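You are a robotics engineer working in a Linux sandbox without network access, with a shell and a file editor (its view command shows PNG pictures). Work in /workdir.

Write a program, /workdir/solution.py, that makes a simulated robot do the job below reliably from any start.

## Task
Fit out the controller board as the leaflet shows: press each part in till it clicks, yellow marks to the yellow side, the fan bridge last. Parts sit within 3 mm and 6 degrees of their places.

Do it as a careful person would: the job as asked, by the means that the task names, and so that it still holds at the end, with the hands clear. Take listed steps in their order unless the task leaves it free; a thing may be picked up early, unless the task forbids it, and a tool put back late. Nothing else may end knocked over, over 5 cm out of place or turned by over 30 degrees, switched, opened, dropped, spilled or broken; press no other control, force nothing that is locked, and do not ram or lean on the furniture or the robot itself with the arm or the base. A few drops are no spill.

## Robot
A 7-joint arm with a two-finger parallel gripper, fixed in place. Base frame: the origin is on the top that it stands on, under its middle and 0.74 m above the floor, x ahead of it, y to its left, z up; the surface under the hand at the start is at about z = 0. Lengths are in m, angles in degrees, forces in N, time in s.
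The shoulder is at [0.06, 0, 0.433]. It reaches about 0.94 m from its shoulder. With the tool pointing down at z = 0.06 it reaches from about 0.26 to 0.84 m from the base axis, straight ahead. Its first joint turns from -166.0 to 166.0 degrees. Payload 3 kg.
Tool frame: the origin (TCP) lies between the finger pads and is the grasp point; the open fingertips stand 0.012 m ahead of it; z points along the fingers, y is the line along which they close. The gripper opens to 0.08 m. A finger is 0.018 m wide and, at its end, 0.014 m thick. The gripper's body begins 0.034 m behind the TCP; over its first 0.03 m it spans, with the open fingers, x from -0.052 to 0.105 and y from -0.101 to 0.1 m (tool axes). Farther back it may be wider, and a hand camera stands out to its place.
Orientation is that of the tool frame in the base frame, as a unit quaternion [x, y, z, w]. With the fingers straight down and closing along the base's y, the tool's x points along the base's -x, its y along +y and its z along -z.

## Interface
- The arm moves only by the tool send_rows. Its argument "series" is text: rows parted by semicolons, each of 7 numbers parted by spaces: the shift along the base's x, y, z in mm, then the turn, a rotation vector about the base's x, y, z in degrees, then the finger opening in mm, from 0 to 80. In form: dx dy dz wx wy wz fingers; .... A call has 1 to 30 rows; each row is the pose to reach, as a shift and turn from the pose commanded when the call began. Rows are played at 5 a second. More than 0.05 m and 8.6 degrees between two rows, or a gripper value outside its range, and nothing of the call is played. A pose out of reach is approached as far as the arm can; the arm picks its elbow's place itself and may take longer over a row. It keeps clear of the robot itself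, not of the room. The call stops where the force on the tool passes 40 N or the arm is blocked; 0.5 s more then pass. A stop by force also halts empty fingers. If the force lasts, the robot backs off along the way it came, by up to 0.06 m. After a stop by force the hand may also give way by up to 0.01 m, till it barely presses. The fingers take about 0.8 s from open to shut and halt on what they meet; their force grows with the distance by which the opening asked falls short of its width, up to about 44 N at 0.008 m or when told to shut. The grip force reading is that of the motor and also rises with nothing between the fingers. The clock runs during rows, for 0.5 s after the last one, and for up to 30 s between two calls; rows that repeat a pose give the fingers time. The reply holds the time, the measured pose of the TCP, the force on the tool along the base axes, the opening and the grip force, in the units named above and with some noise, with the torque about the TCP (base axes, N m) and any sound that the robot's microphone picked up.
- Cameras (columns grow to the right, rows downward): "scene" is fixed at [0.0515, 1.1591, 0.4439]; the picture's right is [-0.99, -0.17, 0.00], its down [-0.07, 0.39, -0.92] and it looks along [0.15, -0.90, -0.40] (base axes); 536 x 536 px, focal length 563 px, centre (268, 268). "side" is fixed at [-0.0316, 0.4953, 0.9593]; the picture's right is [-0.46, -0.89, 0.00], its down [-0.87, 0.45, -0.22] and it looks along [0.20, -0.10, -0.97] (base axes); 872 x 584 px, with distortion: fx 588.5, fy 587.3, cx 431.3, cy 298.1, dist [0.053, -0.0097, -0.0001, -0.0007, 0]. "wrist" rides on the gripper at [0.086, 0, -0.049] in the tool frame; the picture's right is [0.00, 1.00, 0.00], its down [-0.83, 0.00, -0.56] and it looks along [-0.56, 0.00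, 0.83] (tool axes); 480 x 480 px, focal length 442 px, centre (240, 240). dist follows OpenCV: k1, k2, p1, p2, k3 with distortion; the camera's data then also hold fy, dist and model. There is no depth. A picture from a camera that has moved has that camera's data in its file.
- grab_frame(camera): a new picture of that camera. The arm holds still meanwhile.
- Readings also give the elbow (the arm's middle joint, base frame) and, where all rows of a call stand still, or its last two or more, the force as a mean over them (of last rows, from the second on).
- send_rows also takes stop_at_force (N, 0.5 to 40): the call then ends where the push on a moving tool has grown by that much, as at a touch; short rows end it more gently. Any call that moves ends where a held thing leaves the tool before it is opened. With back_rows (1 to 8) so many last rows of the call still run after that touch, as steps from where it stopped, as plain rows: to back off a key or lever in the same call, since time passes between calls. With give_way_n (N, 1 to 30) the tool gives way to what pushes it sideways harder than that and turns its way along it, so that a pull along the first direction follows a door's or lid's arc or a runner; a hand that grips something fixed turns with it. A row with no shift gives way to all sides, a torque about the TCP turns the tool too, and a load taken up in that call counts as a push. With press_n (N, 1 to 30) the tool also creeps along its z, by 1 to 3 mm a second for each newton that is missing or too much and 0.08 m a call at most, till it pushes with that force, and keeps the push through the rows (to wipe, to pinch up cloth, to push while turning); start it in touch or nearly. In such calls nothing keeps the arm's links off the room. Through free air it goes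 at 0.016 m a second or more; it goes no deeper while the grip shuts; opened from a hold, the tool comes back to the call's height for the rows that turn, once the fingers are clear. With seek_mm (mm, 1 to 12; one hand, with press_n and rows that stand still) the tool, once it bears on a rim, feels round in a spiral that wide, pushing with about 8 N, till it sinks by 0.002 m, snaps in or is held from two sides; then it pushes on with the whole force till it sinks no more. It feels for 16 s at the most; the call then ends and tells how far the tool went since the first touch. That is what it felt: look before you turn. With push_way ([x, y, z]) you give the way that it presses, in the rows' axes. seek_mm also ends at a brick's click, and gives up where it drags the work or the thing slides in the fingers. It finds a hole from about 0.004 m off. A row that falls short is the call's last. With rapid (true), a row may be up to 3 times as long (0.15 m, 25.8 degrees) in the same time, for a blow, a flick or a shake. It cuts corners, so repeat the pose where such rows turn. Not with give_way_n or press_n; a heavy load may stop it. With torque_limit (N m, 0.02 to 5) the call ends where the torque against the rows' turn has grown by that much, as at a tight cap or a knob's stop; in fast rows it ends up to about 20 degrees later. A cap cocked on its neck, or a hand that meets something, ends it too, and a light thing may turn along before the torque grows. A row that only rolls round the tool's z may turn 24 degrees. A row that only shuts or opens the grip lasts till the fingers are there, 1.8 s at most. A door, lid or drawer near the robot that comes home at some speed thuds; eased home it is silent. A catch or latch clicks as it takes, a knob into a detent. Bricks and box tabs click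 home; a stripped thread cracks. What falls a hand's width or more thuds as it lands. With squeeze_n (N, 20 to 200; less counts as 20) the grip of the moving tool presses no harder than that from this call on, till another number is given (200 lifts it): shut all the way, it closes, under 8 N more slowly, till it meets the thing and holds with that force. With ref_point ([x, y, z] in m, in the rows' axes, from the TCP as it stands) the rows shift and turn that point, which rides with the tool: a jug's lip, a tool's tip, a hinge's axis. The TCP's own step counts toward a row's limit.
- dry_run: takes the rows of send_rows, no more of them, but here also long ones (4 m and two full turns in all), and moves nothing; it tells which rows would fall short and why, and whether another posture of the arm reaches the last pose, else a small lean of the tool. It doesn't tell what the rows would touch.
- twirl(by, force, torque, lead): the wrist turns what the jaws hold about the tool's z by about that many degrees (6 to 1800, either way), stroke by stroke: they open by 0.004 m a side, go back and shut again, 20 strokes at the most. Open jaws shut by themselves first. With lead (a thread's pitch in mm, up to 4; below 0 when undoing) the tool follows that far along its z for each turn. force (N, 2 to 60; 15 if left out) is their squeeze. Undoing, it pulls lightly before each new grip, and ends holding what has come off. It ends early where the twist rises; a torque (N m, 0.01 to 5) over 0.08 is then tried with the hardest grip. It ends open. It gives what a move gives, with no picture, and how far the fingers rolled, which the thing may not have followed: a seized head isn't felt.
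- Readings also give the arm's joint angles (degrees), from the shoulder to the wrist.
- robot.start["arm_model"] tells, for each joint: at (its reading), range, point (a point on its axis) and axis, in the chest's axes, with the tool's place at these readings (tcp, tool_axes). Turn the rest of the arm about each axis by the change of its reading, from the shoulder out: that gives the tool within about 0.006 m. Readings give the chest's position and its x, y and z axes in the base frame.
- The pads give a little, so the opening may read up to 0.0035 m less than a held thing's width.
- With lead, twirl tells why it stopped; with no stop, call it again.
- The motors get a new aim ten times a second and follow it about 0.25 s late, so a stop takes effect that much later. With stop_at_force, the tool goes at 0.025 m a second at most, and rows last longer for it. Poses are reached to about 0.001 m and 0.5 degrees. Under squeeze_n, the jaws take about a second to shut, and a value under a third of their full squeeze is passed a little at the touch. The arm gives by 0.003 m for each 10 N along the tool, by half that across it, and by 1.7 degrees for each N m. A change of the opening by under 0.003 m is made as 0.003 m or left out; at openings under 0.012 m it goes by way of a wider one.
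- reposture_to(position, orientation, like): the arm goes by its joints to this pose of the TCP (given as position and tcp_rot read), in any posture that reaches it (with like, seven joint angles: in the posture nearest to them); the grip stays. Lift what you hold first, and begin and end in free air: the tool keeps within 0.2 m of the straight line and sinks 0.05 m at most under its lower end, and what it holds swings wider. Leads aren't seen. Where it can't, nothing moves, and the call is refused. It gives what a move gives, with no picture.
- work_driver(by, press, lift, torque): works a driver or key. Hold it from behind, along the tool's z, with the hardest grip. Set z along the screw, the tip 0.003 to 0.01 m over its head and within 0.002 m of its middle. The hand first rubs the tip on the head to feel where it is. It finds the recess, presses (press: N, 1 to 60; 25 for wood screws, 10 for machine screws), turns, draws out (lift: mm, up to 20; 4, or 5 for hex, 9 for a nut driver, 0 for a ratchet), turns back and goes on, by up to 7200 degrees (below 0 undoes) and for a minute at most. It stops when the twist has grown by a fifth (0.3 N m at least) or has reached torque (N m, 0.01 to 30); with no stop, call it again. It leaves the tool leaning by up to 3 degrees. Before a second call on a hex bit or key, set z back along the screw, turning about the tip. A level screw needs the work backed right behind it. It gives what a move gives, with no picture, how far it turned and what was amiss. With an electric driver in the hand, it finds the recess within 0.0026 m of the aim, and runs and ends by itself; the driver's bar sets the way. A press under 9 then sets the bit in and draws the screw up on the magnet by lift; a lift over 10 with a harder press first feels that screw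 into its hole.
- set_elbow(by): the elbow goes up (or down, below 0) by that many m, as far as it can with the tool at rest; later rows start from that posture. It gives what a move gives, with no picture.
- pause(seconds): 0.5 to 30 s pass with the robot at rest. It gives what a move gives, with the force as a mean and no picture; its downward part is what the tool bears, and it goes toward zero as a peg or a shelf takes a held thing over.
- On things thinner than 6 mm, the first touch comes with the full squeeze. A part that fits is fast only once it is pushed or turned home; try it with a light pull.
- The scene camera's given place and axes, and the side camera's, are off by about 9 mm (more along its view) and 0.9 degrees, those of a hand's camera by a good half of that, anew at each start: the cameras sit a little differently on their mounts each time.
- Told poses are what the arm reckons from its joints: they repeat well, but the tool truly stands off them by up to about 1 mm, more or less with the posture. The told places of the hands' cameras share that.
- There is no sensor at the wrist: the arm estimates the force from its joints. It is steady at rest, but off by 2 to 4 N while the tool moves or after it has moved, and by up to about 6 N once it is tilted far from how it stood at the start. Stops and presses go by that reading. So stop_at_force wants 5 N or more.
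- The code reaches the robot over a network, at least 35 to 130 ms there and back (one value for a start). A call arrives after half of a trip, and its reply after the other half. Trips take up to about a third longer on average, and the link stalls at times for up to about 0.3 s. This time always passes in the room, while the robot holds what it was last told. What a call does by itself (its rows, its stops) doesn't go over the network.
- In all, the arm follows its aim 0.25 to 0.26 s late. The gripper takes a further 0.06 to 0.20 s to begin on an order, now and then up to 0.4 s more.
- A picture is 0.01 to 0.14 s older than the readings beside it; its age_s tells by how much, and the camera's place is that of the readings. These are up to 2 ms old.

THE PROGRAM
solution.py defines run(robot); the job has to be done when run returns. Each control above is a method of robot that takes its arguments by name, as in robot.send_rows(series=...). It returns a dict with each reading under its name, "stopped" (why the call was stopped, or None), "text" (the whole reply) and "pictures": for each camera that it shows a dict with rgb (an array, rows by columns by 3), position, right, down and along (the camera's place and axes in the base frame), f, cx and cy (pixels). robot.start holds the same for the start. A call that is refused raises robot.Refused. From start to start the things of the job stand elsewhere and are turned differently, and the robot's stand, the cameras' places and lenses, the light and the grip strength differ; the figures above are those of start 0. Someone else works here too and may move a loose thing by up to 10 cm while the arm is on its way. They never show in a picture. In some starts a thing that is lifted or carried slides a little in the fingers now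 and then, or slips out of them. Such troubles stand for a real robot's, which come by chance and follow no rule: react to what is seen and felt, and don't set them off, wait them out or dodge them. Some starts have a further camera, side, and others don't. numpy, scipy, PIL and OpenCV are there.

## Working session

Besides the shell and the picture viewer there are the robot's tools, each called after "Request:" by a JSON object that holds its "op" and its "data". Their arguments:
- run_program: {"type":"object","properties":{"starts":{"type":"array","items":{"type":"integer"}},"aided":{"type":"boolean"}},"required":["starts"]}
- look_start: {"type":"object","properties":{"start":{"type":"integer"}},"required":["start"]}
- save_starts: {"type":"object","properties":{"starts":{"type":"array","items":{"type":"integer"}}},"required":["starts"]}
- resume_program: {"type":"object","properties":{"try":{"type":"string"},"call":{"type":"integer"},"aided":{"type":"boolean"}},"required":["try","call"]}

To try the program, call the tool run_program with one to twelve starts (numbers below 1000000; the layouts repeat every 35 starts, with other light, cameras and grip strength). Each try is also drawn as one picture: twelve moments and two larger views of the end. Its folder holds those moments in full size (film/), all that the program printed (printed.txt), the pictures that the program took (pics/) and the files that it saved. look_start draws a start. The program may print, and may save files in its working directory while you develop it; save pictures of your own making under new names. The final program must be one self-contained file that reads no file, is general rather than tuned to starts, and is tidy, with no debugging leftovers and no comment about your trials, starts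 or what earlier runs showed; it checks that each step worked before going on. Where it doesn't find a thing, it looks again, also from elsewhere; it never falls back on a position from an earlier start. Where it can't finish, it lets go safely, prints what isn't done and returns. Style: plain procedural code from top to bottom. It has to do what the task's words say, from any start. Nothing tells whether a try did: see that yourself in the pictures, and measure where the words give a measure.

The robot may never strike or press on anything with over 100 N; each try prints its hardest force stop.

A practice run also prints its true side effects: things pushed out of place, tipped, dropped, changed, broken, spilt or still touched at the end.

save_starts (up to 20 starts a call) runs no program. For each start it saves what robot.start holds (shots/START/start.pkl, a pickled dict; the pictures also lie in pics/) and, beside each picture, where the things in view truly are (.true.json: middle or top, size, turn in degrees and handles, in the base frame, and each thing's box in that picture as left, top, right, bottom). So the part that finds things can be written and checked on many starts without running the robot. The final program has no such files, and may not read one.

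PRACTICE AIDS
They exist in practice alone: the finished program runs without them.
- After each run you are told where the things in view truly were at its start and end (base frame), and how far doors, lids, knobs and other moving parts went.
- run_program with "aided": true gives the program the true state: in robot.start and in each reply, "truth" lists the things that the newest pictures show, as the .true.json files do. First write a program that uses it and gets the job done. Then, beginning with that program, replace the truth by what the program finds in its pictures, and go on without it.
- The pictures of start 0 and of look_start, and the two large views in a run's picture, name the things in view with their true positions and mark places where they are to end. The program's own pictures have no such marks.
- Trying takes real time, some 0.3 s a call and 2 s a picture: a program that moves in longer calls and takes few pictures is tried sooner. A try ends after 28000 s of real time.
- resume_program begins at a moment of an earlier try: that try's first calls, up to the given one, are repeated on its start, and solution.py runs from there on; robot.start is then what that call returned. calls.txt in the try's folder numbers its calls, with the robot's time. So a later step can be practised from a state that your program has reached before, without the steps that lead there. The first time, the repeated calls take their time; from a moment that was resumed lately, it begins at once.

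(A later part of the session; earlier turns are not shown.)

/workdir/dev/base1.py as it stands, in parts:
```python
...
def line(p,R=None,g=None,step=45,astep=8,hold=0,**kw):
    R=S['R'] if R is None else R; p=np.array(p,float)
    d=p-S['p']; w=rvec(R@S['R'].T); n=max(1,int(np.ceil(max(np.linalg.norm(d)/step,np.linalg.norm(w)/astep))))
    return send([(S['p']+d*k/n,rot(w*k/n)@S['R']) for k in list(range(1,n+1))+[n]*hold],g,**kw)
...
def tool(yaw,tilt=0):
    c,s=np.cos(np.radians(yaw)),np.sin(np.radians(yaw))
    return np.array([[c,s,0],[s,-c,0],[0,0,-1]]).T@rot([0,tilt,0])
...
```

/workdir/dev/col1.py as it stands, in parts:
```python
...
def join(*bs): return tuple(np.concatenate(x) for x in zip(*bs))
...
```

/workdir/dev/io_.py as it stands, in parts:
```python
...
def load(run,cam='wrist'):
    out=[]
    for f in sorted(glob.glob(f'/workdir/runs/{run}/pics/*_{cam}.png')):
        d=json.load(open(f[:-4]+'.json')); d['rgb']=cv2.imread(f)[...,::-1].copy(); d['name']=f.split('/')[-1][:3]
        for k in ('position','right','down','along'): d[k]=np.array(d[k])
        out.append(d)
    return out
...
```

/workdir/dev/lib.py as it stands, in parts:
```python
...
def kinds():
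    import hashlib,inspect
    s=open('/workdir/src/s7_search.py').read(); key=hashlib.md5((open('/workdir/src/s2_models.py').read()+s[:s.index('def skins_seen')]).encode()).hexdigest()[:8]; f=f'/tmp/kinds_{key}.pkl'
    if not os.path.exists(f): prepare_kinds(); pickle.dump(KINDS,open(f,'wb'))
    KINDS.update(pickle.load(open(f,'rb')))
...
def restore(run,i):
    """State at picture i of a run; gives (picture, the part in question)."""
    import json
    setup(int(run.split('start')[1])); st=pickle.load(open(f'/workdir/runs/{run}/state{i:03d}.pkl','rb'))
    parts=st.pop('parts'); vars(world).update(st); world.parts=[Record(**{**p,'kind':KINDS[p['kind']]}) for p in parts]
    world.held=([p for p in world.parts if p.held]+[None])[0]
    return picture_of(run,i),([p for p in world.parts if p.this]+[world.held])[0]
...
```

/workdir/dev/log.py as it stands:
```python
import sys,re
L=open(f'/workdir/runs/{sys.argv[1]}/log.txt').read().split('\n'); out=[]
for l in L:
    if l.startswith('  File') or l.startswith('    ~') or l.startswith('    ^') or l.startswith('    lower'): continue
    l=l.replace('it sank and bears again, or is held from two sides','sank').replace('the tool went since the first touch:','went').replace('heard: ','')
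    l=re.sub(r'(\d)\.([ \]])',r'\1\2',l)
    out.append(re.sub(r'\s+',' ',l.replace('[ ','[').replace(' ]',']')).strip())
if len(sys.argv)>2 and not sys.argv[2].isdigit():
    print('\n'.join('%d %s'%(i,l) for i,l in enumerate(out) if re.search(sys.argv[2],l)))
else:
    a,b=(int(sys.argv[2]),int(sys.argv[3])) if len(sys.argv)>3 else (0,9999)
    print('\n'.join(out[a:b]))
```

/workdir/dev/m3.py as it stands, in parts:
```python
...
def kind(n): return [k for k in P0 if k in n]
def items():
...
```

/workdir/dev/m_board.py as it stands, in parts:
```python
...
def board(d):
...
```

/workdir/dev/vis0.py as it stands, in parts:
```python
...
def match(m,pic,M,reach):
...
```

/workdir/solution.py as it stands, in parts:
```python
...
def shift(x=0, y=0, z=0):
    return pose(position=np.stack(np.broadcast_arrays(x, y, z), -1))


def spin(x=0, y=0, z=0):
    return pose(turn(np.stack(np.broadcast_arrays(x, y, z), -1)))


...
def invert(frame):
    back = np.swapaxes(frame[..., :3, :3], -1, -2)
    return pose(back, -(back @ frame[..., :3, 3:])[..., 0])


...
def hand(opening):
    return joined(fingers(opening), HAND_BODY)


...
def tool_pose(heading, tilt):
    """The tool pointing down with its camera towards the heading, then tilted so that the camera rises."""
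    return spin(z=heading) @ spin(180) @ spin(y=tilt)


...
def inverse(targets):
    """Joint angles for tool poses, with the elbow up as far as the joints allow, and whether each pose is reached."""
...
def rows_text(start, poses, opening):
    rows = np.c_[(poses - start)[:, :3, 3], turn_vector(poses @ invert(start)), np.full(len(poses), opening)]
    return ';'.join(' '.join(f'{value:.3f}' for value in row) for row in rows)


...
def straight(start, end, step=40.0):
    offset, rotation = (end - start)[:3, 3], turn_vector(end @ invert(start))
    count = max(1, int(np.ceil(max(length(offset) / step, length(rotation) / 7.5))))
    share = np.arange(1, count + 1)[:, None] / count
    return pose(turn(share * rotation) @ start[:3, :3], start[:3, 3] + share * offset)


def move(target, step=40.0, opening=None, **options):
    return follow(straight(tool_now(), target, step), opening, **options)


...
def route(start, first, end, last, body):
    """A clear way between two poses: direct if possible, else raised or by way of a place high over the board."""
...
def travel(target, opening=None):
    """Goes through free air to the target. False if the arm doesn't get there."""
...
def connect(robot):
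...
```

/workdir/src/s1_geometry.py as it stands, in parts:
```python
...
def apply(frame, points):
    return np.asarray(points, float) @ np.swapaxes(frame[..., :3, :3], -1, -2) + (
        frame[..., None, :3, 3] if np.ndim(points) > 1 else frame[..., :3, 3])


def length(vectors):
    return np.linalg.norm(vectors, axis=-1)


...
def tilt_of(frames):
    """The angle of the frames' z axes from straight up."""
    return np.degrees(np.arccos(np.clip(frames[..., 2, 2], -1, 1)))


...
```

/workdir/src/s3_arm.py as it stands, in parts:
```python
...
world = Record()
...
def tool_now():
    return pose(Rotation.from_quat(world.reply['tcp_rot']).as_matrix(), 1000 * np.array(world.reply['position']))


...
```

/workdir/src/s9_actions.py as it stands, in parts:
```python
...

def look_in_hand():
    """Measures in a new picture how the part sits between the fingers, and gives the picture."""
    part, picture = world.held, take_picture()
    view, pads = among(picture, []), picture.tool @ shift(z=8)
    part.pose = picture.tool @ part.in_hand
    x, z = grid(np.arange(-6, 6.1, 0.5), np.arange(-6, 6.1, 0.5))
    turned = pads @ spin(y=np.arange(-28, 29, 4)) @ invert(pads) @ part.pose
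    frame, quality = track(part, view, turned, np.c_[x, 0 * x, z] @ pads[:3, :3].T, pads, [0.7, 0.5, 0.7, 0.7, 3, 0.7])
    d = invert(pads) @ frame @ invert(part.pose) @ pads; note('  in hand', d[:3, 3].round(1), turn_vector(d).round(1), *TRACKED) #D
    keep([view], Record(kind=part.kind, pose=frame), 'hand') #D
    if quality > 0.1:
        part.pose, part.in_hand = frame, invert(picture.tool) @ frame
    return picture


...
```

View /workdir/runs/025_start0/film.png

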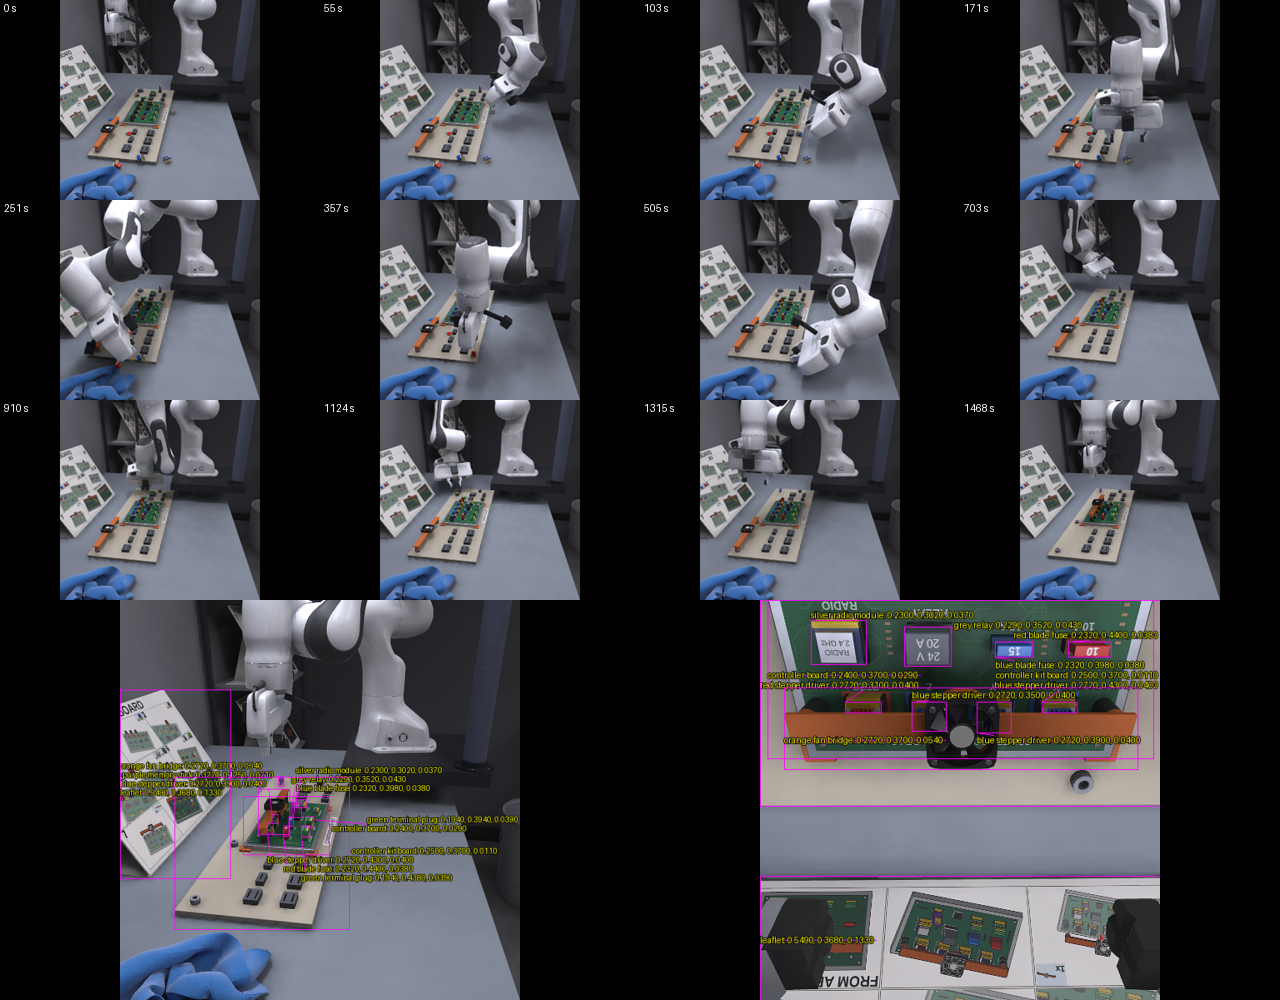

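```bash
cd /workdir; cat > dev/odd.py <<'E'
import sys,re,glob,subprocess
for run in sorted(sum([glob.glob(f'/workdir/runs/{a}*') if '_' not in a else [f'/workdir/runs/{a}'] for a in sys.argv[1:]],[])):
    run=run.split('/')[-1]
    L=subprocess.run(['python','/workdir/dev/log.py',run],capture_output=True,text=True).stdout.split('\n'); print('==',run); line=''
    def nums(s): return [float(x) for x in re.findall(r'-?\d+\.?\d*',s)]
    for i,l in enumerate(L):
        tag=(re.findall(r'\[p\d+ t\d+\]',l)+[''])[0]; odd=None
        if l.startswith('plan'):
            m=re.match(r'plan (.*?) (seat|stand|lay) ',l); line+=' '+''.join(w[0] for w in m[1].split())+m[1].split()[-1][1]+':'+m[2][:2].replace('se','S').replace('st','u').replace('la','l')
        elif l.startswith('!') or l.startswith('Trace') or 'Error' in l: odd=l
        elif l.startswith('in hand'):
            n=nums(l)
            if max(map(abs,n[:3]))>2 or abs(n[4])>6: odd='hand %s %s %s'%(n[0:3:2],n[4],tag)
        elif l.startswith('check'):
            n=nums(l)
            if sum(x*x for x in n[:3])>9 or n[3]>12: odd='check %s %s'%(n[:4],tag)
        elif l.startswith('grip'):
            n=nums(l)
            if abs(n[0]+0.8-n[1])>2.5: odd=l[:18]
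        elif l.startswith('seen') and 'UNSURE' in l and max(nums(l.split('merit')[1].split(']')[0]))>100: odd=re.sub(r'merit.*UNSURE','UNSURE',l)
        elif l.startswith('>') and not re.match(r'> in row \d+: (sank|the force on the tool changed)',l): odd=l[:90]
        elif l.startswith('sought') and 'clicks 0' in l and not line.endswith('fu:S'): odd=l
        elif l.startswith('pressed') and l.endswith(' 0'): odd=l
        if odd: print(line,'\n   ',i,odd) if line else print('   ',i,odd); line=''
    print(line)
E
python dev/odd.py 025_start2 025_start13 | cut -c1-150
cat > dev/tiles.py <<'E'
import sys,glob,cv2,numpy as np
ims=[]
for a in sys.argv[1:]:
    if '_' in a: run=a; continue
    r=[int(x) for x in a.split('-')]
    ims+=[cv2.imread(f'/workdir/runs/{run}/tile{i:03d}.jpg') for i in range(r[0],r[-1]+1)]
c=min(7,len(ims)); ims+=[ims[0]*0]*(-len(ims)%c)
cv2.imwrite('/workdir/pics/a.png',np.vstack([np.hstack(ims[i:i+c]) for i in range(0,len(ims),c)]))
E
python dev/tiles.py 025_start0 77-80 82 88 96 138 142 147 148 154 158 159
```

```text
== 025_start13
 bdr:u bdr:S 
    23 > in row 5: the held thing left the tool [0 2 -1]
    24 ! dropped [p16 t7]
    25 ! look around [p18 t7]
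 bdr:l 
    35 > in row 4: the held thing left the tool [1 2 0]
    36 ! dropped [p24 t12]
 bdr:u bdr:S 
    49 hand [-1.0, 1.0] 24.1 [p32 t23]
    52 sought to [-2.5 1.1 5.3] of 6.0 clicks 0 width 10.7
    56 sought to [-3 1 5.1] of 6.0 clicks 0 width 10.7
    60 sought to [0.2 1.5 4.8] of 6.0 clicks 0 width 10.7
    61 hand [-1.1, -0.0] 6.2 [p35 t29]
    64 sought to [0.7 1.4 6.1] of 6.0 clicks 0 width 10.7
    65 ! replan stand w11 o0 c1.5 pick -31 place -32 at (138.0 70.0 18.0) tilt 0 [p35 t31]
    66 hand [3.1, 2.5] 4.3 [p36 t31]
 bdr:S bdr:u bdr:S 
    91 sought to [0 -0.8 0.3] of 6.0 clicks 0 width 13.0
    105 ! overview [p64 t66]
 bdr:l 
    112 hand [1.3, -1.4] -6.4 [p74 t69]
 bdr:u bdr:S rdr:S rfu:l 
    139 hand [-3.6, 3.4] -2.9 [p86 t85]
 rfu:S bfu:l 
    157 hand [-0.0, -2.0] -8.4 [p92 t94]
 bfu:S ra:S re:u 
    182 hand [-2.9, 1.9] 0.6 [p102 t106]
 re:S mst:S 
    195 > in row 3: the held thing left the tool [2 3 1]
    196 ! dropped [p107 t113]
 mst:l mst:l mst:l mst:l mst:l mst:l mst:l mst:l mst:l mst:l mst:l mst:l mst:l 
    276 ! FAILED memory stick [p161 t167]
 pl:u pl:S 
    286 hand [4.2, 1.1] 6.2 [p167 t172]
 pl:l pl:u pl:S 
    305 hand [4.3, 0.0] 6.1 [p177 t183]
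 fbr:S 
    319 pressed to 0.8 0
    323 pressed to 0.7 0
    327 pressed to 0.4 0

== 025_start2
 bdr:u 
    16 check [1.4, -2.0, 1.2, 180.0] [p12 t2]
 bdr:u bdr:S bdr:u bdr:S bdr:l bdr:u 
    65 hand [-3.1, 4.6] -9.0 [p54 t46]
 bdr:S rdr:l 
    77 grip 19.2 of 23.4 
 rdr:u 
    83 hand [2.1, -1.4] 1.0 [p63 t56]
 rdr:S 
    89 hand [-2.4, 0.9] -16.0 [p67 t60]
    92 sought to [-0.8 1.4 0.7] of 6.0 clicks 0 width 10.8
    96 pressed to 5.1 0
    100 pressed to 5.2 0
    102 ! look around [p69 t64]
    108 ! overview [p74 t66]
    113 ! overview [p82 t68]
    120 ! FAILED red driver [p94 t70]
 rfu:S 
    122 check [0.3, -3.0, 1.8, 0.0] [p95 t70]
 rfu:S 
    127 ! no grip [-0.6 0.1 5.2] [p98 t74]
 rfu:S 
    132 ! no grip [-0.8 -0.1 8.2] [p101 t77]
 rfu:S 
    136 > in row 1: the force on the tool passed its limit at 40 N (the readings are from af [0 0 
    137 grip 14.4 of 5.0 r
    138 ! no grip [-3.9 0.2 -1.3] [p104 t80]
 rfu:S 
    142 grip 14.4 of 5.0 r
    143 ! no grip [-3.8 -1.6 -3.7] [p107 t83]
 rfu:S 
    147 grip 11.6 of 5.0 r
    148 ! no grip [-2 1.4 2] [p110 t86]
 rfu:l 
    152 grip 20.8 of 27.0 
 rfu:S 
    158 hand [-2.5, -0.1] 16.1 [p117 t92]
    160 ! replan lay w18 o0 c8.6 pick -33 place +41 at (-150.0 -82.9 14.5) tilt 90 [p117 t94]
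 rfu:S 
    169 > went [-0.0005, 0.0001, -0.0029] [4 6 -1]
    170 sought to [0.3 0.6 2.1] of 6.6 clicks 0 width 18.0
 bfu:l 
    178 hand [-4.0, 0.0] 0.0 [p124 t101]
 bfu:S 
    186 > went [0.0063, -0.0005, -0.0046] [-5 -1 9]
    187 sought to [0.9 -6.4 0.5] of 6.6 clicks 0 width 18.0
    189 pressed to -4.2 0
    191 ! no plan for blue fuse (-29.0 6.6 21.4) tilt 45 in the way None [p130 t109]
    193 ! no plan for blue fuse (-27.9 16.4 24.4) tilt 50 in the way None [p132 t111]
    195 ! no plan for blue fuse (-27.6 16.0 23.8) tilt 50 in the way None [p134 t113]
 bfu:l 
    199 grip 17.6 of 26.2 
 bfu:S 
    205 > out of reach, approached as far as the arm can: row 18 (row 18: the arm would meet the r
    206 ! replan lay w18 o0 c7.1 pick -43 place +42 at (-150.0 -82.9 14.5) tilt 90 [p140 t119]
    207 > out of reach, approached as far as the arm can: row 2 (row 2: the arm would meet the rob
    208 ! replan seat w18 o0 c16.3 pick -44 place -48 at (-28.0 -8.0 34.6) tilt 0 [p140 t119]
    209 > out of reach, approached as far as the arm can: row 1 (row 1: the arm would meet the rob
    210 ! replan back [p140 t119]
    211 > out of reach, approached as far as the arm can: row 1 (row 1: the arm would meet the rob
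 bfu:S 
    217 > out of reach, approached as far as the arm can: row 18 (row 18: the arm would meet the r
    218 ! replan lay w18 o0 c7.1 pick -44 place +42 at (-174.0 -82.9 14.5) tilt 90 [p143 t122]
    219 > out of reach, approached as far as the arm can: row 1 (row 1: the arm would meet the rob
    220 ! replan seat w18 o0 c25.8 pick -44 place -48 at (-28.0 -8.0 34.6) tilt 0 [p143 t122]
    221 > out of reach, approached as far as the arm can: row 1 (row 1: the arm would meet the rob
    222 ! replan back [p143 t122]
    223 > out of reach, approached as far as the arm can: row 1 (row 1: the arm would meet the rob
 bfu:S 
    229 > out of reach, approached as far as the arm can: row 18 (row 18: the arm would meet the r
    230 ! replan back [p146 t125]
    231 > out of reach, approached as far as the arm can: row 1 (row 1: the arm would meet the rob
 bfu:S ra:S re:S mst:S pl:u 
    267 check [-0.1, 1.4, 0.1, 180.0] [p157 t139]
 pl:u 
    272 hand [-1.4, 2.1] 7.7 [p161 t143]
 pl:S pl:u 
    285 hand [-2.5, 1.5] 4.3 [p167 t150]
 pl:u pl:S fbr:S 
    311 pressed to 0.4 0
    315 pressed to 0.3 0
    319 pressed to 0.0 0
```

View /workdir/pics/a.png

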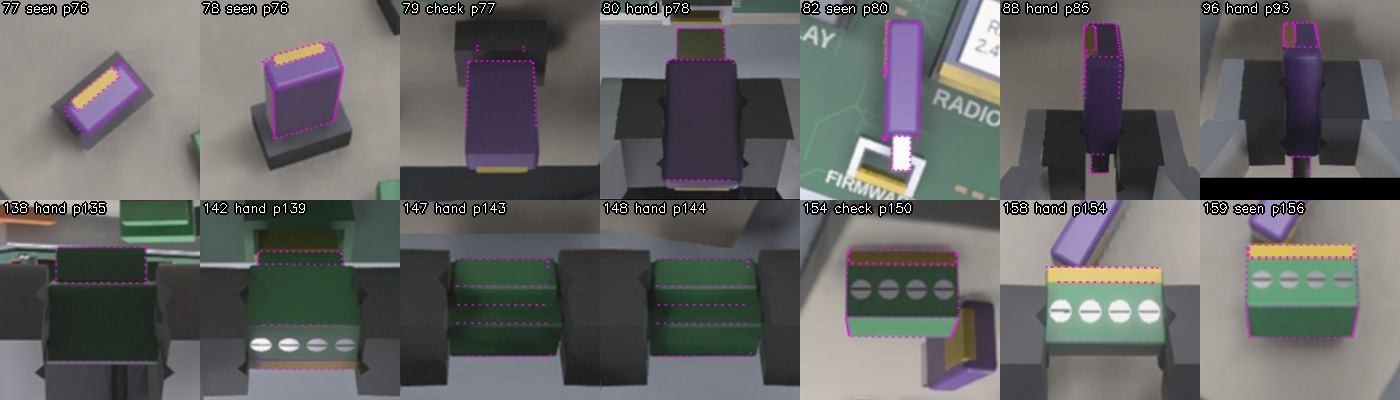

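```bash
cd /workdir/dev; cat > t16.py <<'E'
from lib import *
kinds()
st=pickle.load(open('/workdir/runs/025_start0/state078.pkl','rb'))
print([t for t in st['truth'] if 'memory' in str(t)])
E
python t16.py; cd ..; python dev/log.py 025_start2 74 100 | cut -c1-150; python dev/log.py 025_start2 120 137 | cut -c1-150;  python dev/log.py 025_start2 180 189 | cut -c1-150; python dev/log.py 025_start2 200 206 | cut -c1-220
```

```text
[{'name': 'purple memory stick', 'centre': [0.191, 0.318, 0.057], 'size': [0.017, 0.008, 0.036], 'yaw': -89.0, 'tilt': 1, 'foot_top_z': [0.039, 0.075]}]
sought to [-0.5 0.4 -0.9] of 6.0 clicks 1 width 13.2
plan red driver lay w23 o33 c21.7 pick +27 place +17 at (-258.0 -81.1 20.7) tilt 103 t=421 [p58 t52]
check moved [0 0.1 -0] 1.0 [204 204 204 175 170] [0.19 0.21 0.19 0.15 0.17] [p59 t52]
grip 19.2 of 23.4 room 4.8 off [0.7 0.2 0.4]
> in row 14: the force on the tool changed by as much as was asked [1 1 1]
seen red driver (-260.5 -84.9 18.7) tilt 101 merit [326 276 240 184] [0.23 0.2 0.17 0.22] [p61 t53]
plan red driver stand w14 o26 c15.8 pick +59 place -35 at (-258.2 45.4 18.8) tilt 7 t=472 [p61 t55]
check moved [0.9 -2.1 0.3] 1.0 [219 431 393 345 242] [0.24 0.31 0.3 0.29 0.19] [p62 t55]
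grip 12.8 of 14.0 room 7.2 off [-0.1 0.4 0.7]
in hand [2.1 0.3 -1.4] [0.4 1 -0.5] [183 184 173 190 188] [0.22 0.23 0.22 0.24 0.24] [p63 t56]
> in row 13: the force on the tool changed by as much as was asked [0 -1 2]
seen red driver (-259.1 45.1 17.6) tilt 3 merit [308 206 179 208] [0.29 0.28 0.11 0.28] [p65 t57]
plan red driver seat w11 o21 c4.4 pick +0 place +0 at (60.0 32.0 34.6) tilt 0 t=510 [p65 t59]
check moved [-0.5 0.3 -0.1] 1.0 [412 405 352 287 275] [0.26 0.26 0.23 0.23 0.19] [p66 t59]
grip 10.8 of 10.6 room 12.3 off [0.2 -0.2 -0.2]
in hand [-2.4 -0.1 0.9] [ 0 -16 -0] [140 149 154 150 145] [0.09 0.09 0.1 0.1 0.1] [p67 t60]
board [0.1 -0.2 -0.2] [-0.1 0.1 0] q 0.27
> in row 10: sank went [0.001, 0.0012, -0.0053] [3 1 1]
sought to [-0.8 1.4 0.7] of 6.0 clicks 0 width 10.8
> in row 8: the force on the tool changed by as much as was asked [2 1 -0]
touch at 5.3
> in row 14: the force on the tool changed by as much as was asked [2 1 2]
pressed to 5.1 0
> in row 6: the force on the tool changed by as much as was asked [2 1 1]
touch at 5.3
> in row 14: the force on the tool changed by as much as was asked [2 2 3]
! FAILED red driver [p94 t70]
plan red fuse seat w5 o15 c10.0 pick +31 place -30 at (-70.0 -8.0 34.6) tilt 0 t=661 [p94 t70]
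check moved [0.3 -3 1.8] 0.0 [88 108 91 92 88] [0.14 0.14 0.13 0.14 0.14] [p95 t70]
seen red fuse (54.3 37.7 41.1) tilt 47 merit [135 129 128 119] [0.15 0.13 0.08 0.15] [p97 t71]
plan red fuse seat w5 o15 c11.1 pick -34 place +24 at (-70.0 -8.0 34.6) tilt 0 t=679 [p97 t73]
check moved [-0.4 -0.2 -0.5] 0.0 [141 154 135 131 125] [0.09 0.12 0.08 0.12 0.1] [p98 t73]
> in row 6: the force on the tool changed by as much as was asked [-0 -1 4]
! no grip [-0.6 0.1 5.2] [p98 t74]
seen red fuse (53.4 36.5 40.7) tilt 46 merit [168 144 148 151] [0.15 0.11 0.11 0.15] [p100 t74]
plan red fuse seat w5 o15 c9.6 pick -30 place +21 at (-70.0 -8.0 34.6) tilt 0 t=695 [p100 t76]
check moved [1 -0.1 0.7] 0.0 [71 101 79 85 72] [0.08 0.13 0.11 0.11 0.08] [p101 t76]
> in row 6: the force on the tool changed by as much as was asked [0 1 1]
! no grip [-0.8 -0.1 8.2] [p101 t77]
seen red fuse (57.4 37.7 38.4) tilt 39 merit [145 159 157 143] [0.19 0.14 0.14 0.19] [p103 t77]
plan red fuse seat w5 o21 c8.1 pick +14 place +0 at (-70.0 -8.0 34.6) tilt 0 t=714 [p103 t79]
check moved [0.8 -0.7 -0.4] 1.0 [176 199 196 173 152] [0.08 0.11 0.08 0.08 0.08] [p104 t79]
> in row 1: the force on the tool passed its limit at 40 N (the readings are from af [0 0 -1]
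seen blue fuse (-272.8 -82.9 14.8) tilt 89 merit [340 331 210 328] [0.36 0.36 0.14 0.36] [p126 t102]
plan blue fuse seat w19 o29 c16.9 pick +57 place -33 at (-28.0 -8.0 34.6) tilt 0 t=949 [p126 t104]
check moved [0.2 -0.9 0] 0.0 [484 488 314 316 483] [0.34 0.34 0.17 0.18 0.33] [p127 t104]
grip 18.0 of 19.0 room 1.1 off [0.2 -0.3 -0.6]
in hand [0 0.5 1.4] [-0.1 4.6 -0.1] [91 174 163 167 89] [0.19 0.32 0.31 0.31 0.18] [p128 t105]
board [0.3 -1 0.1] [0.1 -0.1 0.1] q 0.24
> went [0.0063, -0.0005, -0.0046] [-5 -1 9]
sought to [0.9 -6.4 0.5] of 6.6 clicks 0 width 18.0
touch at -4.2
> in row 13: the force on the tool changed by as much as was asked [1 0 2]
seen blue fuse (-149.7 -97.9 14.1) tilt 89 merit [236 260 213 249] [0.29 0.3 0.14 0.29] [p139 t116]
plan blue fuse seat w19 o29 c25.9 pick +42 place -48 at (-28.0 -8.0 34.6) tilt 0 t=1105 [p139 t118]
check moved [-0.3 1 0] 1.0 [460 462 309 299 274] [0.35 0.36 0.2 0.16 0.17] [p140 t118]
grip 18.0 of 19.0 room 1.1 off [0.2 0.8 -0.9]
> out of reach, approached as far as the arm can: row 18 (row 18: the arm would meet the robot's body; short by 0.02 m and 8.0 degrees) [-0 -1 -0]
```

```bash
cd /workdir/dev; cat >> lib.py <<'E'
def states(run,caller=None):
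    for f in sorted(glob.glob(f'/workdir/runs/{run}/state*.pkl')):
        st=pickle.load(open(f,'rb'))
        if caller in (None,st['caller']): yield int(f[-7:-4]),st
def true_of(kind,point):
    c=[t for t in world.truth if all(w in t['name'] for w in kind.name.split())]
    return min(c,key=lambda t:length(1000*np.array(t['centre'])-point)) if c else None
def runs(*pre): return sorted(os.path.basename(f) for p in pre for f in glob.glob(f'/workdir/runs/{p}*'))
def short(kind): return ''.join(w[0] for w in kind.name.split())+kind.name.split()[-1][1]
E
cat > t16.py <<'E'
from lib import *
kinds()
for run in runs(*sys.argv[1:]):
    line=run
    for i,st in states(run,'look_in_hand'):
        p,part=restore(run,i); part=world.held; T=p.tool@part.in_hand; m=apply(T,part.kind.middle); t=true_of(part.kind,m)
        if not t: continue
        d=(1000*np.array(t['centre'])-m)@p.tool[:3,:3]
        line+=' |%d %s %.0f %.0f %.0f %+.0f'%(i,short(part.kind),*d,t['tilt']-tilt_of(T))
    print(line.replace('-0','0'))
E
python t16.py 025
```

```text
025_start0 |13 bdr -1 0 -1 0 |17 bdr -1 2 0 +1 |21 bdr -1 1 0 +2 |25 bdr -1 0 -1 0 |29 bdr -1 0 0 +0 |33 bdr -1 0 -1 +0 |37 bdr -1 0 0 +1 |41 rdr 1 -1 1 -1 |45 rdr -1 1 0 +1 |47 rfu 0 0 -1 0 |51 rfu -1 0 -1 +1 |58 bfu 1 0 -1 +1 |62 ra 0 -1 0 +0 |66 re 0 0 -1 +0 |70 re -1 0 0 +0 |74 re -1 0 -1 +1 |78 mst 0 0 0 +1 |85 mst 0 0 -1 +1 |89 mst -1 0 0 +0 |93 mst -1 0 -1 +1 |97 mst 0 0 0 0 |101 mst -1 0 -1 +1 |105 mst 0 0 0 -1 |109 mst -1 0 -1 +0 |113 mst -1 0 0 +0 |117 mst -1 0 -1 0 |121 mst -1 0 -1 -1 |125 mst 0 -1 -1 +0 |129 mst -1 0 -1 0 |135 pl 0 0 0 0 |139 pl -1 0 -1 +1 |143 pl 0 0 -1 +1 |144 pl 5 0 -3 +2 |154 pl -2 0 0 0 |158 pl -1 -1 0 +1 |162 fbr 0 0 0 +1 |169 fbr 0 0 -1 +0
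025_start13 |13 bdr 0 0 1 -1 |28 bdr -1 0 0 +0 |32 bdr 1 1 2 +7 |33 bdr 0 1 1 +13 |34 bdr 0 1 0 +13 |35 bdr 1 2 1 +15 |36 bdr 2 1 1 +21 |40 bdr 0 -1 0 +0 |44 bdr -1 1 1 +3 |48 bdr 0 -1 0 +10 |74 bdr 0 0 0 +5 |78 bdr 0 0 -1 +3 |82 bdr 0 0 1 +0 |84 rdr 1 0 0 +0 |86 rfu 0 0 1 0 |90 rfu 0 0 -1 +1 |92 bfu -3 0 1 -6 |98 bfu 0 0 0 +0 |100 ra 0 0 -1 +0 |102 re 0 0 0 +1 |106 re 0 0 0 +0 |111 mst 0 0 1 0 |115 mst -1 0 -1 0 |119 mst 0 0 -1 +0 |123 mst 0 0 -1 0 |127 mst 0 0 0 +0 |131 mst 1 0 -1 +0 |135 mst -1 0 -1 0 |139 mst 0 0 0 0 |143 mst 0 0 0 +0 |147 mst 0 0 -2 0 |151 mst -1 0 -2 0 |155 mst -1 0 0 +1 |159 mst -1 0 2 0 |163 pl 1 0 1 +1 |167 pl 0 0 1 +2 |169 pl -1 -1 0 +0 |173 pl 1 0 0 +0 |177 pl 0 0 -1 +2 |179 fbr 0 0 0 +0
025_start2 |16 bdr 1 0 0 +8 |20 bdr -2 1 -1 +2 |24 bdr 1 1 1 +2 |28 bdr 1 -1 -1 +1 |50 bdr 1 0 0 +1 |54 bdr 1 1 2 +0 |58 bdr 0 1 0 +3 |63 rdr 1 1 -2 +3 |67 rdr -1 0 -1 +1 |117 rfu 1 -1 -1 +1 |118 rfu 2 -1 -1 -16 |122 rfu 0 1 0 +0 |124 bfu -1 2 -3 -4 |128 bfu 2 -1 0 +0 |150 bfu -1 -1 0 +0 |152 ra 0 1 0 +1 |154 re -2 1 0 +0 |156 mst 2 -1 -2 +0 |161 pl -1 0 -2 +1 |165 pl 1 -1 -3 +1 |167 pl 0 -1 -1 +1 |171 pl 0 -1 -1 +1 |175 pl 1 -2 0 +1 |177 fbr 1 -1 -1 +0
```

```bash
cd /workdir/dev; cat > t17.py <<'E'
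from lib import *
kinds()
for i in (140,143,146,149):
    p,part=restore('025_start2',i); r=world.reply
    print(i,world.caller,np.round(1000*np.array(r['position'])),r['joint angles'],np.round(tool_now()[:3,2],2),r['elbow'])
E
python t17.py; cd ..; python dev/log.py 025_start2 225 246 | cut -c1-170;  python dev/log.py 025_start13 42 53 | cut -c1-150; python dev/log.py 025_start2 101 119 | cut -c1-130; python dev/tiles.py 025_start2 60 62-69 105 107-110
```

```text
140 still_there [167. 618.  66.] [80.8, 57.9, -12.1, 87.8, 57.2, 65.9, 34.2] [-0.67  0.01 -0.74] [0.1271, 0.3041, 0.5319]
143 still_there [168. 619.  66.] [54.5, 59.3, 19.8, 89.8, 26.9, 53.4, 47.7] [-0.67  0.   -0.74] [0.2182, 0.27, 0.528]
146 still_there [168. 621.  66.] [53.8, 59.9, 20.7, 89.1, 25.5, 53.6, 47.6] [-0.67 -0.   -0.74] [0.2209, 0.2688, 0.5248]
149 still_there [161. 620.  69.] [32.1, 70.0, 47.3, 95.7, -26.5, 44.2, -97.7] [-0.5   0.   -0.87] [0.2952, 0.2191, 0.489]
seen blue fuse (-150.7 -97.8 13.0) tilt 91 merit [269 291 235 287] [0.28 0.29 0.19 0.28] [p145 t122]
plan blue fuse seat w19 o29 c45.9 pick +42 place -48 at (-28.0 -8.0 34.6) tilt 0 t=1186 [p145 t124]
check moved [0.3 0.2 0] 0.0 [540 539 309 304 302] [0.43 0.43 0.21 0.17 0.24] [p146 t124]
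grip 17.6 of 19.0 room 1.1 off [-0.1 -0.6 -1.2]
> out of reach, approached as far as the arm can: row 18 (row 18: the arm would meet the robot's body; short by 0.02 m and 7.0 degrees) [1 -1 -0]
! replan back [p146 t125]
> out of reach, approached as far as the arm can: row 1 (row 1: the arm would meet the robot's body; short by 0.022 m and 0.0 degrees) [1 -1 -1]
> in row 11: the force on the tool changed by as much as was asked [2 2 2]
seen blue fuse (-151.3 -98.2 13.7) tilt 89 merit [290 290 244 290] [0.3 0.3 0.14 0.3] [p148 t125]
plan blue fuse seat w19 o29 c23.6 pick -30 place +60 at (-28.0 -8.0 34.6) tilt 0 t=1223 [p148 t127]
check moved [0.1 -0.4 -0.2] 1.0 [228 228 103 99 106] [0.29 0.29 0.14 0.14 0.13] [p149 t127]
grip 18.0 of 19.0 room 0.7 off [0.1 -0.2 -0.3]
in hand [-0.4 -0 -0.9] [-0.1 -0.9 0.1] [29 105 93 95 97] [0.11 0.23 0.24 0.27 0.29] [p150 t128]
board [-0 -0 0.5] [0.1 -0.1 0.3] q 0.36
> in row 10: sank went [-0.002, 0.0002, -0.0034] [-0 -1 0]
sought to [-1 -1.8 2] of 6.6 clicks 0 width 17.6
> in row 10: the force on the tool changed by as much as was asked [0 1 2]
touch at 3.2
> in row 18: the force on the tool changed by as much as was asked snap [0 1 4]
pressed to -0.5 1
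plan radio seat w20 o30 c5.0 pick +0 place +0 at (68.0 -10.0 34.6) tilt 0 t=1277 [p150 t130]
grip 10.5 of 10.6 room 3.9 off [0.2 -0.1 -0.1]
in hand [-0.9 0 -0.1] [0 0.5 -0] [355 355 351 265 303] [0.38 0.37 0.38 0.2 0.33] [p28 t19]
> in row 14: the force on the tool changed by as much as was asked [-0 3 2]
seen blue driver (-271.9 -88.6 18.1) tilt 12 merit [202 111 107 125] [0.23 0.09 0.12 0.22] [p30 t20]
plan blue driver seat w11 o21 c4.7 pick -12 place +0 at (-60.0 32.0 34.6) tilt 0 t=220 [p30 t22]
check moved [0.2 0.3 0.2] 2.0 [322 338 230 266 224] [0.15 0.16 0.14 0.12 0.12] [p31 t22]
grip 10.9 of 10.6 room 8.6 off [0.2 0.8 1.8]
in hand [-1 -0 1] [-0 24.1 0] [73 77 78 67 82] [0.1 0.11 0.1 0.12 0.1] [p32 t23]
board [0.6 -0.4 0.3] [-0 -0.2 -0] q 0.26
> in row 10: sank went [0.0021, 0.0022, -0.003] [2 1 1]
sought to [-2.5 1.1 5.3] of 6.0 clicks 0 width 10.7
seen red fuse (53.4 37.6 42.2) tilt 52 merit [155 133 150 136] [0.16 0.17 0.13 0.16] [p69 t62]
! look around [p69 t64]
holder q 0.17
rough relay (163.0 6.7 30.6) tilt 70 26
rough relay (155.0 5.1 21.8) tilt 0 105
holder q 0.23
seen relay (155.0 4.7 21.3) tilt 1 merit [74 33] [0.24 0.24] [p74 t64]
! overview [p74 t66]
holder q 0.26
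rough relay (155.2 4.7 21.7) tilt 0 157
holder q 0.24
seen relay (155.3 4.8 21.4) tilt 1 merit [15 30] [0.25 0.25] [p82 t66]
! overview [p82 t68]
holder q 0.18
rough blue fuse (-361.8 -40.9 6.6) tilt 40 260
rough blue fuse (-372.6 29.7 9.6) tilt 106 207
rough relay (155.0 5.1 21.8) tilt 0 111
holder q 0.23
```

View /workdir/pics/a.png

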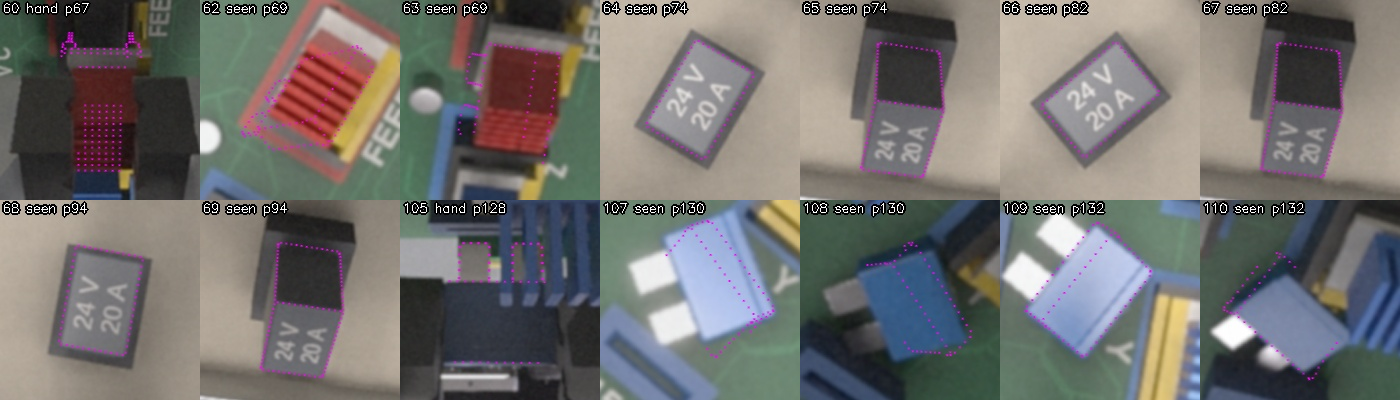

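```bash
cd /workdir; grep -n grab_frame runs/025_start2/calls.txt | sed -n '147p'; cat > /tmp/exp.py <<'E'

def run(robot):
    connect(robot)
    print(robot.start['position'], robot.start['joint angles'])
    move(shift(z=120) @ tool_now())
    def dry(T):
        r = robot.dry_run(series=rows_text(tool_now(), straight(tool_now(), T, 40)[-30:], 18))
        t = r['text'].replace('\n', ' ')
        return t
    for x, y, z, heading, tilt in [(232,499,75,180,-48),(232,499,75,180,-40),(232,499,110,180,-48),(232,499,75,0,48),(262,499,75,180,-48),(232,560,75,180,-48),(232,420,75,180,-48),(232,499,75,0,-48)]:
        T = shift(x, y, z) @ tool_pose(heading, tilt)
        j, ok = inverse(T[None])
        print((x, y, z, heading, tilt), np.round(T[:3, 2], 2), np.round(j[0]), ok, dry(T)[:330])
E
cat src/s1*.py src/s2*.py src/s3*.py /tmp/exp.py | grep -v '#D$' > solution.py; grep -c . runs/025_start2/calls.txt; ls runs/025_start2/pics | tail -3; python - <<'E'
import pickle
s=pickle.load(open('/workdir/shots/2/start.pkl','rb')); print({k:(v['position']) for k,v in s['pictures'].items()})
E
```

```text
579:579 1190.4 s grab_frame
821
845_wrist.png
856_wrist.json
856_wrist.png
{'scene': array([0.056 , 1.2674, 0.4257]), 'wrist': array([0.1258, 0.4349, 0.3452]), 'side': array([0.4987, 0.3123, 1.3152])}
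```

View /workdir/shots/2/pics/000_scene.png

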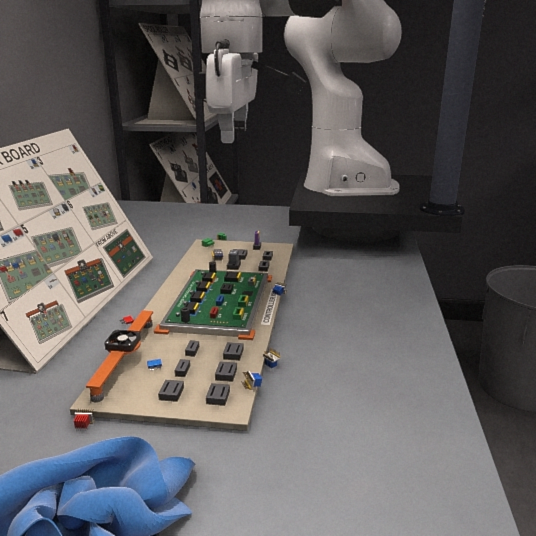

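```bash
cd /workdir; cat > /tmp/exp.py <<'E'

def run(robot):
    connect(robot)
    np.set_printoptions(precision=2, suppress=True, linewidth=200)
    def dry(T):
        r = robot.dry_run(series=rows_text(tool_now(), straight(tool_now(), T, 40)[-30:], 18))
        return r['text'].replace('\n', ' ')
    for heading in (180, 0):
      travel(shift(232, 499, 200) @ tool_pose(heading, 0)); print(world.reply['joint angles'])
      for x, y, z, tilt in [(232,499,75,-48),(232,499,75,-40),(232,499,110,-48),(232,499,75,48),(232,499,75,60)]:
        T = shift(x, y, z) @ tool_pose(heading, tilt)
        j, ok = inverse(T[None])
        print((x, y, z, heading, tilt), np.round(T[:3, 2], 2), np.round(j[0]), ok, dry(T)[:200])
E
cat src/s1*.py src/s2*.py src/s3*.py /tmp/exp.py | grep -v '#D$' > solution.py; cd dev; cat > t17.py <<'E'
from lib import *
kinds()
p,part=restore('025_start2',146)
start=shift(z=18)@shift(z=-22)@tool_now()@shift(z=22)
print(start)
for way in (0,180):
    goal=world.board@shift(-28,-8,34.6)@spin(z=way); end=shift(z=18)@goal@invert(part.pose)@shift(z=-18)@start
    if tilt_of(end)<100: continue
    j0=inverse(start[None])[0][0]; j1=inverse(end[None])[0][0]; print(end,j0,j1)
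    P=route(start,j0,end,j1,hand(18)); print(len(P)); J=inverse(P)[0]
    for a,b in list(zip(P,J))[::3]: print(a[:3,3].round(),a[:3,2],b.round())
E
python t17.py
```

```text
[[ -0.74  -0.01  -0.67 153.1 ]
 [ -0.01   1.    -0.   620.65]
 [  0.67   0.01  -0.74  46.14]
 [  0.     0.     0.     1.  ]]
[[  0.67   0.01  -0.74 244.8 ]
 [  0.01  -1.    -0.   496.08]
 [ -0.74  -0.    -0.67  64.51]
 [  0.     0.     0.     1.  ]] [71.42 59.64  1.21 86.98 46.49 58.94 37.49] [  57.36   50.62    0.86  103.06   43.43   64.57 -155.29]
31
[153. 621.  71.] [-0.67 -0.   -0.74] [71. 56.  1. 89. 46. 60. 38.]
[162. 612.  97.] [-0.67 -0.   -0.74] [70. 52.  1. 93. 46. 61. 25.]
[174. 599.  99.] [-0.68 -0.01 -0.73] [69. 51.  1. 94. 45. 62.  3.]
[186. 586. 101.] [-0.69 -0.01 -0.73] [ 67.  50.   1.  96.  45.  63. -18.]
[197. 572. 103.] [-0.7  -0.01 -0.72] [ 66.  49.   1.  98.  44.  63. -40.]
[208. 558. 105.] [-0.7  -0.01 -0.71] [ 64.  48.   1.  99.  44.  64. -61.]
[217. 544. 107.] [-0.71 -0.01 -0.7 ] [ 63.  47.   1. 101.  44.  65. -82.]
[227. 530. 109.] [-0.72 -0.01 -0.69] [  61.   46.    1.  103.   43.   66. -104.]
[235. 516. 111.] [-0.73 -0.01 -0.68] [  59.   45.    1.  105.   43.   66. -125.]
[243. 501. 114.] [-0.74 -0.   -0.67] [  58.   44.    1.  106.   43.   67. -147.]
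[245. 496.  65.] [-0.74 -0.   -0.67] [  57.   51.    1.  103.   43.   65. -155.]
[[ -0.67  -0.01   0.74 217.53]
 [ -0.01   1.    -0.   497.9 ]
 [ -0.74  -0.01  -0.67  64.5 ]
 [  0.     0.     0.     1.  ]] [71.42 59.64  1.21 86.98 46.49 58.94 37.49] [137.61  65.39 -48.57 126.63 -10.72  14.8  116.  ]
20
[153. 621.  71.] [-0.67 -0.   -0.74] [71. 56.  1. 89. 46. 60. 38.]
[152. 585.  96.] [-0.53 -0.13 -0.84] [74. 48.  1. 99. 34. 56. 51.]
[166. 538.  96.] [-0.27 -0.29 -0.92] [ 76.  42.   0. 108.  14.  51.  69.]
[191. 503.  96.] [ 0.05 -0.36 -0.93] [ 77.  39.  -0. 115. -10.  47.  90.]
[216. 487.  96.] [ 0.37 -0.33 -0.87] [ 79.  38.  -1. 119. -36.  45. 113.]
[226. 490.  96.] [ 0.63 -0.17 -0.76] [120.  47. -38. 125. -27.  29. 116.]
[217. 499.  89.] [ 0.74  0.   -0.67] [139.  62. -51. 129. -13.  16. 116.]
```

Request:
{"op": "run_program", "data": {"starts": [2], "aided": true}}

```text
start 2: the program ran to its end; ended at 9 s after 13 calls; force stops 0; side effects: none; picture: runs/026_start2/film.png
truly, at the start (base frame, m): blue stepper driver middle [0.13, 0.626, 0.011], turned 140.0 degrees; blue stepper driver middle [0.142, 0.419, 0.019], turned 153.0 degrees; blue stepper driver middle [0.147, 0.694, 0.019], turned -62.0 degrees; red stepper driver middle [0.337, 0.781, 0.008], turned -175.0 degrees; red blade fuse middle [0.381, 0.534, 0.003], turned -51.0 degrees; blue blade fuse middle [0.286, 0.67, 0.015], turned 25.0 degrees; grey relay middle [0.245, 0.315, 0.03], turned -90.0 degrees; silver radio module middle [0.287, 0.274, 0.02], turned 107.0 degrees; green terminal plug middle [0.322, 0.207, 0.019], turned 60.0 degrees; green terminal plug middle [0.303, 0.154, 0.011], turned 150.0 degrees; purple memory stick middle [0.215, 0.208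, 0.031], turned -90.0 degrees; orange fan bridge middle [0.334, 0.655, 0.03], turned -90.0 degrees; controller board middle [0.24, 0.47, 0.029], turned -90.0 degrees; controller kit board middle [0.25, 0.47, 0.011], turned -90.0 degrees; leaflet middle [0.533, 0.477, 0.133], turned -93.0 degrees
truly, at the end (base frame, m): blue stepper driver middle [0.13, 0.626, 0.011], turned 140.0 degrees; blue stepper driver middle [0.142, 0.419, 0.019], turned 153.0 degrees; blue stepper driver middle [0.147, 0.694, 0.019], turned -62.0 degrees; red stepper driver middle [0.337, 0.781, 0.008], turned -175.0 degrees; red blade fuse middle [0.381, 0.534, 0.003], turned -51.0 degrees; blue blade fuse middle [0.286, 0.67, 0.015], turned 25.0 degrees; grey relay middle [0.245, 0.315, 0.03], turned -90.0 degrees; silver radio module middle [0.287, 0.274, 0.02], turned 107.0 degrees; green terminal plug middle [0.322, 0.207, 0.019], turned 60.0 degrees; green terminal plug middle [0.303, 0.154, 0.011], turned 150.0 degrees; purple memory stick middle [0.215, 0.208, 0.031], turned -90.0 degrees; orange fan bridge middle [0.334, 0.655, 0.03], turned -90.0 degrees; controller board middle [0.24, 0.47, 0.029], turned -90.0 degrees; controller kit board middle [0.25, 0.47, 0.011], turned -90.0 degrees; leaflet middle [0.533, 0.477, 0.133], turned -93.0 degrees
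[68.6, 19.4, 2.2, 131.7, -1.5, 29.0, 72.1]
(232, 499, 75, 180, -48) [ 0.74 -0.   -0.67] [136.  64. -50. 127. -12.  14. 116.] [ True] would fall short: row 7 (row 7: the arm would meet the robot's body; short by 0.015 m and 6.0 degrees; another posture of the arm reaches the last pose)
(232, 499, 75, 180, -40) [ 0.64  0.   -0.77] [127.  56. -45. 128. -20.  12. 116.] [ True] every row is in reach
(232, 499, 110, 180, -48) [ 0.74 -0.   -0.67] [138.  59. -52. 130. -16.  16. 116.] [ True] would fall short: row 7 (row 7: the arm would meet the robot's body; short by 0.013 m and 7.0 degrees; another posture of the arm reaches the last pose)
(232, 499, 75, 180, 48) [-0.74  0.   -0.67] [ 59.  49.   1. 105.  45.  64.  25.] [ True] every row is in reach
(232, 499, 75, 180, 60) [-0.87  0.   -0.5 ] [55. 55.  1. 97. 47. 77. 24.] [ True] every row is in reach
[35.8, 23.6, 33.3, 130.8, -25.2, 31.8, -91.4]
(232, 499, 75, 0, -48) [-0.74 -0.   -0.67] [  59.   49.    1.  105.   45.   64. -155.] [ True] every row is in reach
(232, 499, 75, 0, -40) [-0.64 -0.   -0.77] [  61.   45.    1.  110.   43.   55. -153.] [ True] every row is in reach
(232, 499, 110, 0, -48) [-0.74 -0.   -0.67] [  59.   44.    1.  108.   44.   66. -153.] [ True] every row is in reach
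(232, 499, 75, 0, 48) [ 0.74 -0.   -0.67] [ 83.  42.  -2. 120. -81.  46. -24.] [ True] every row is in reach
(232, 499, 75, 0, 60) [ 0.87 -0.   -0.5 ] [ 88.  46.  -2. 118. -84.  59. -19.] [ True] every row is in reach
```

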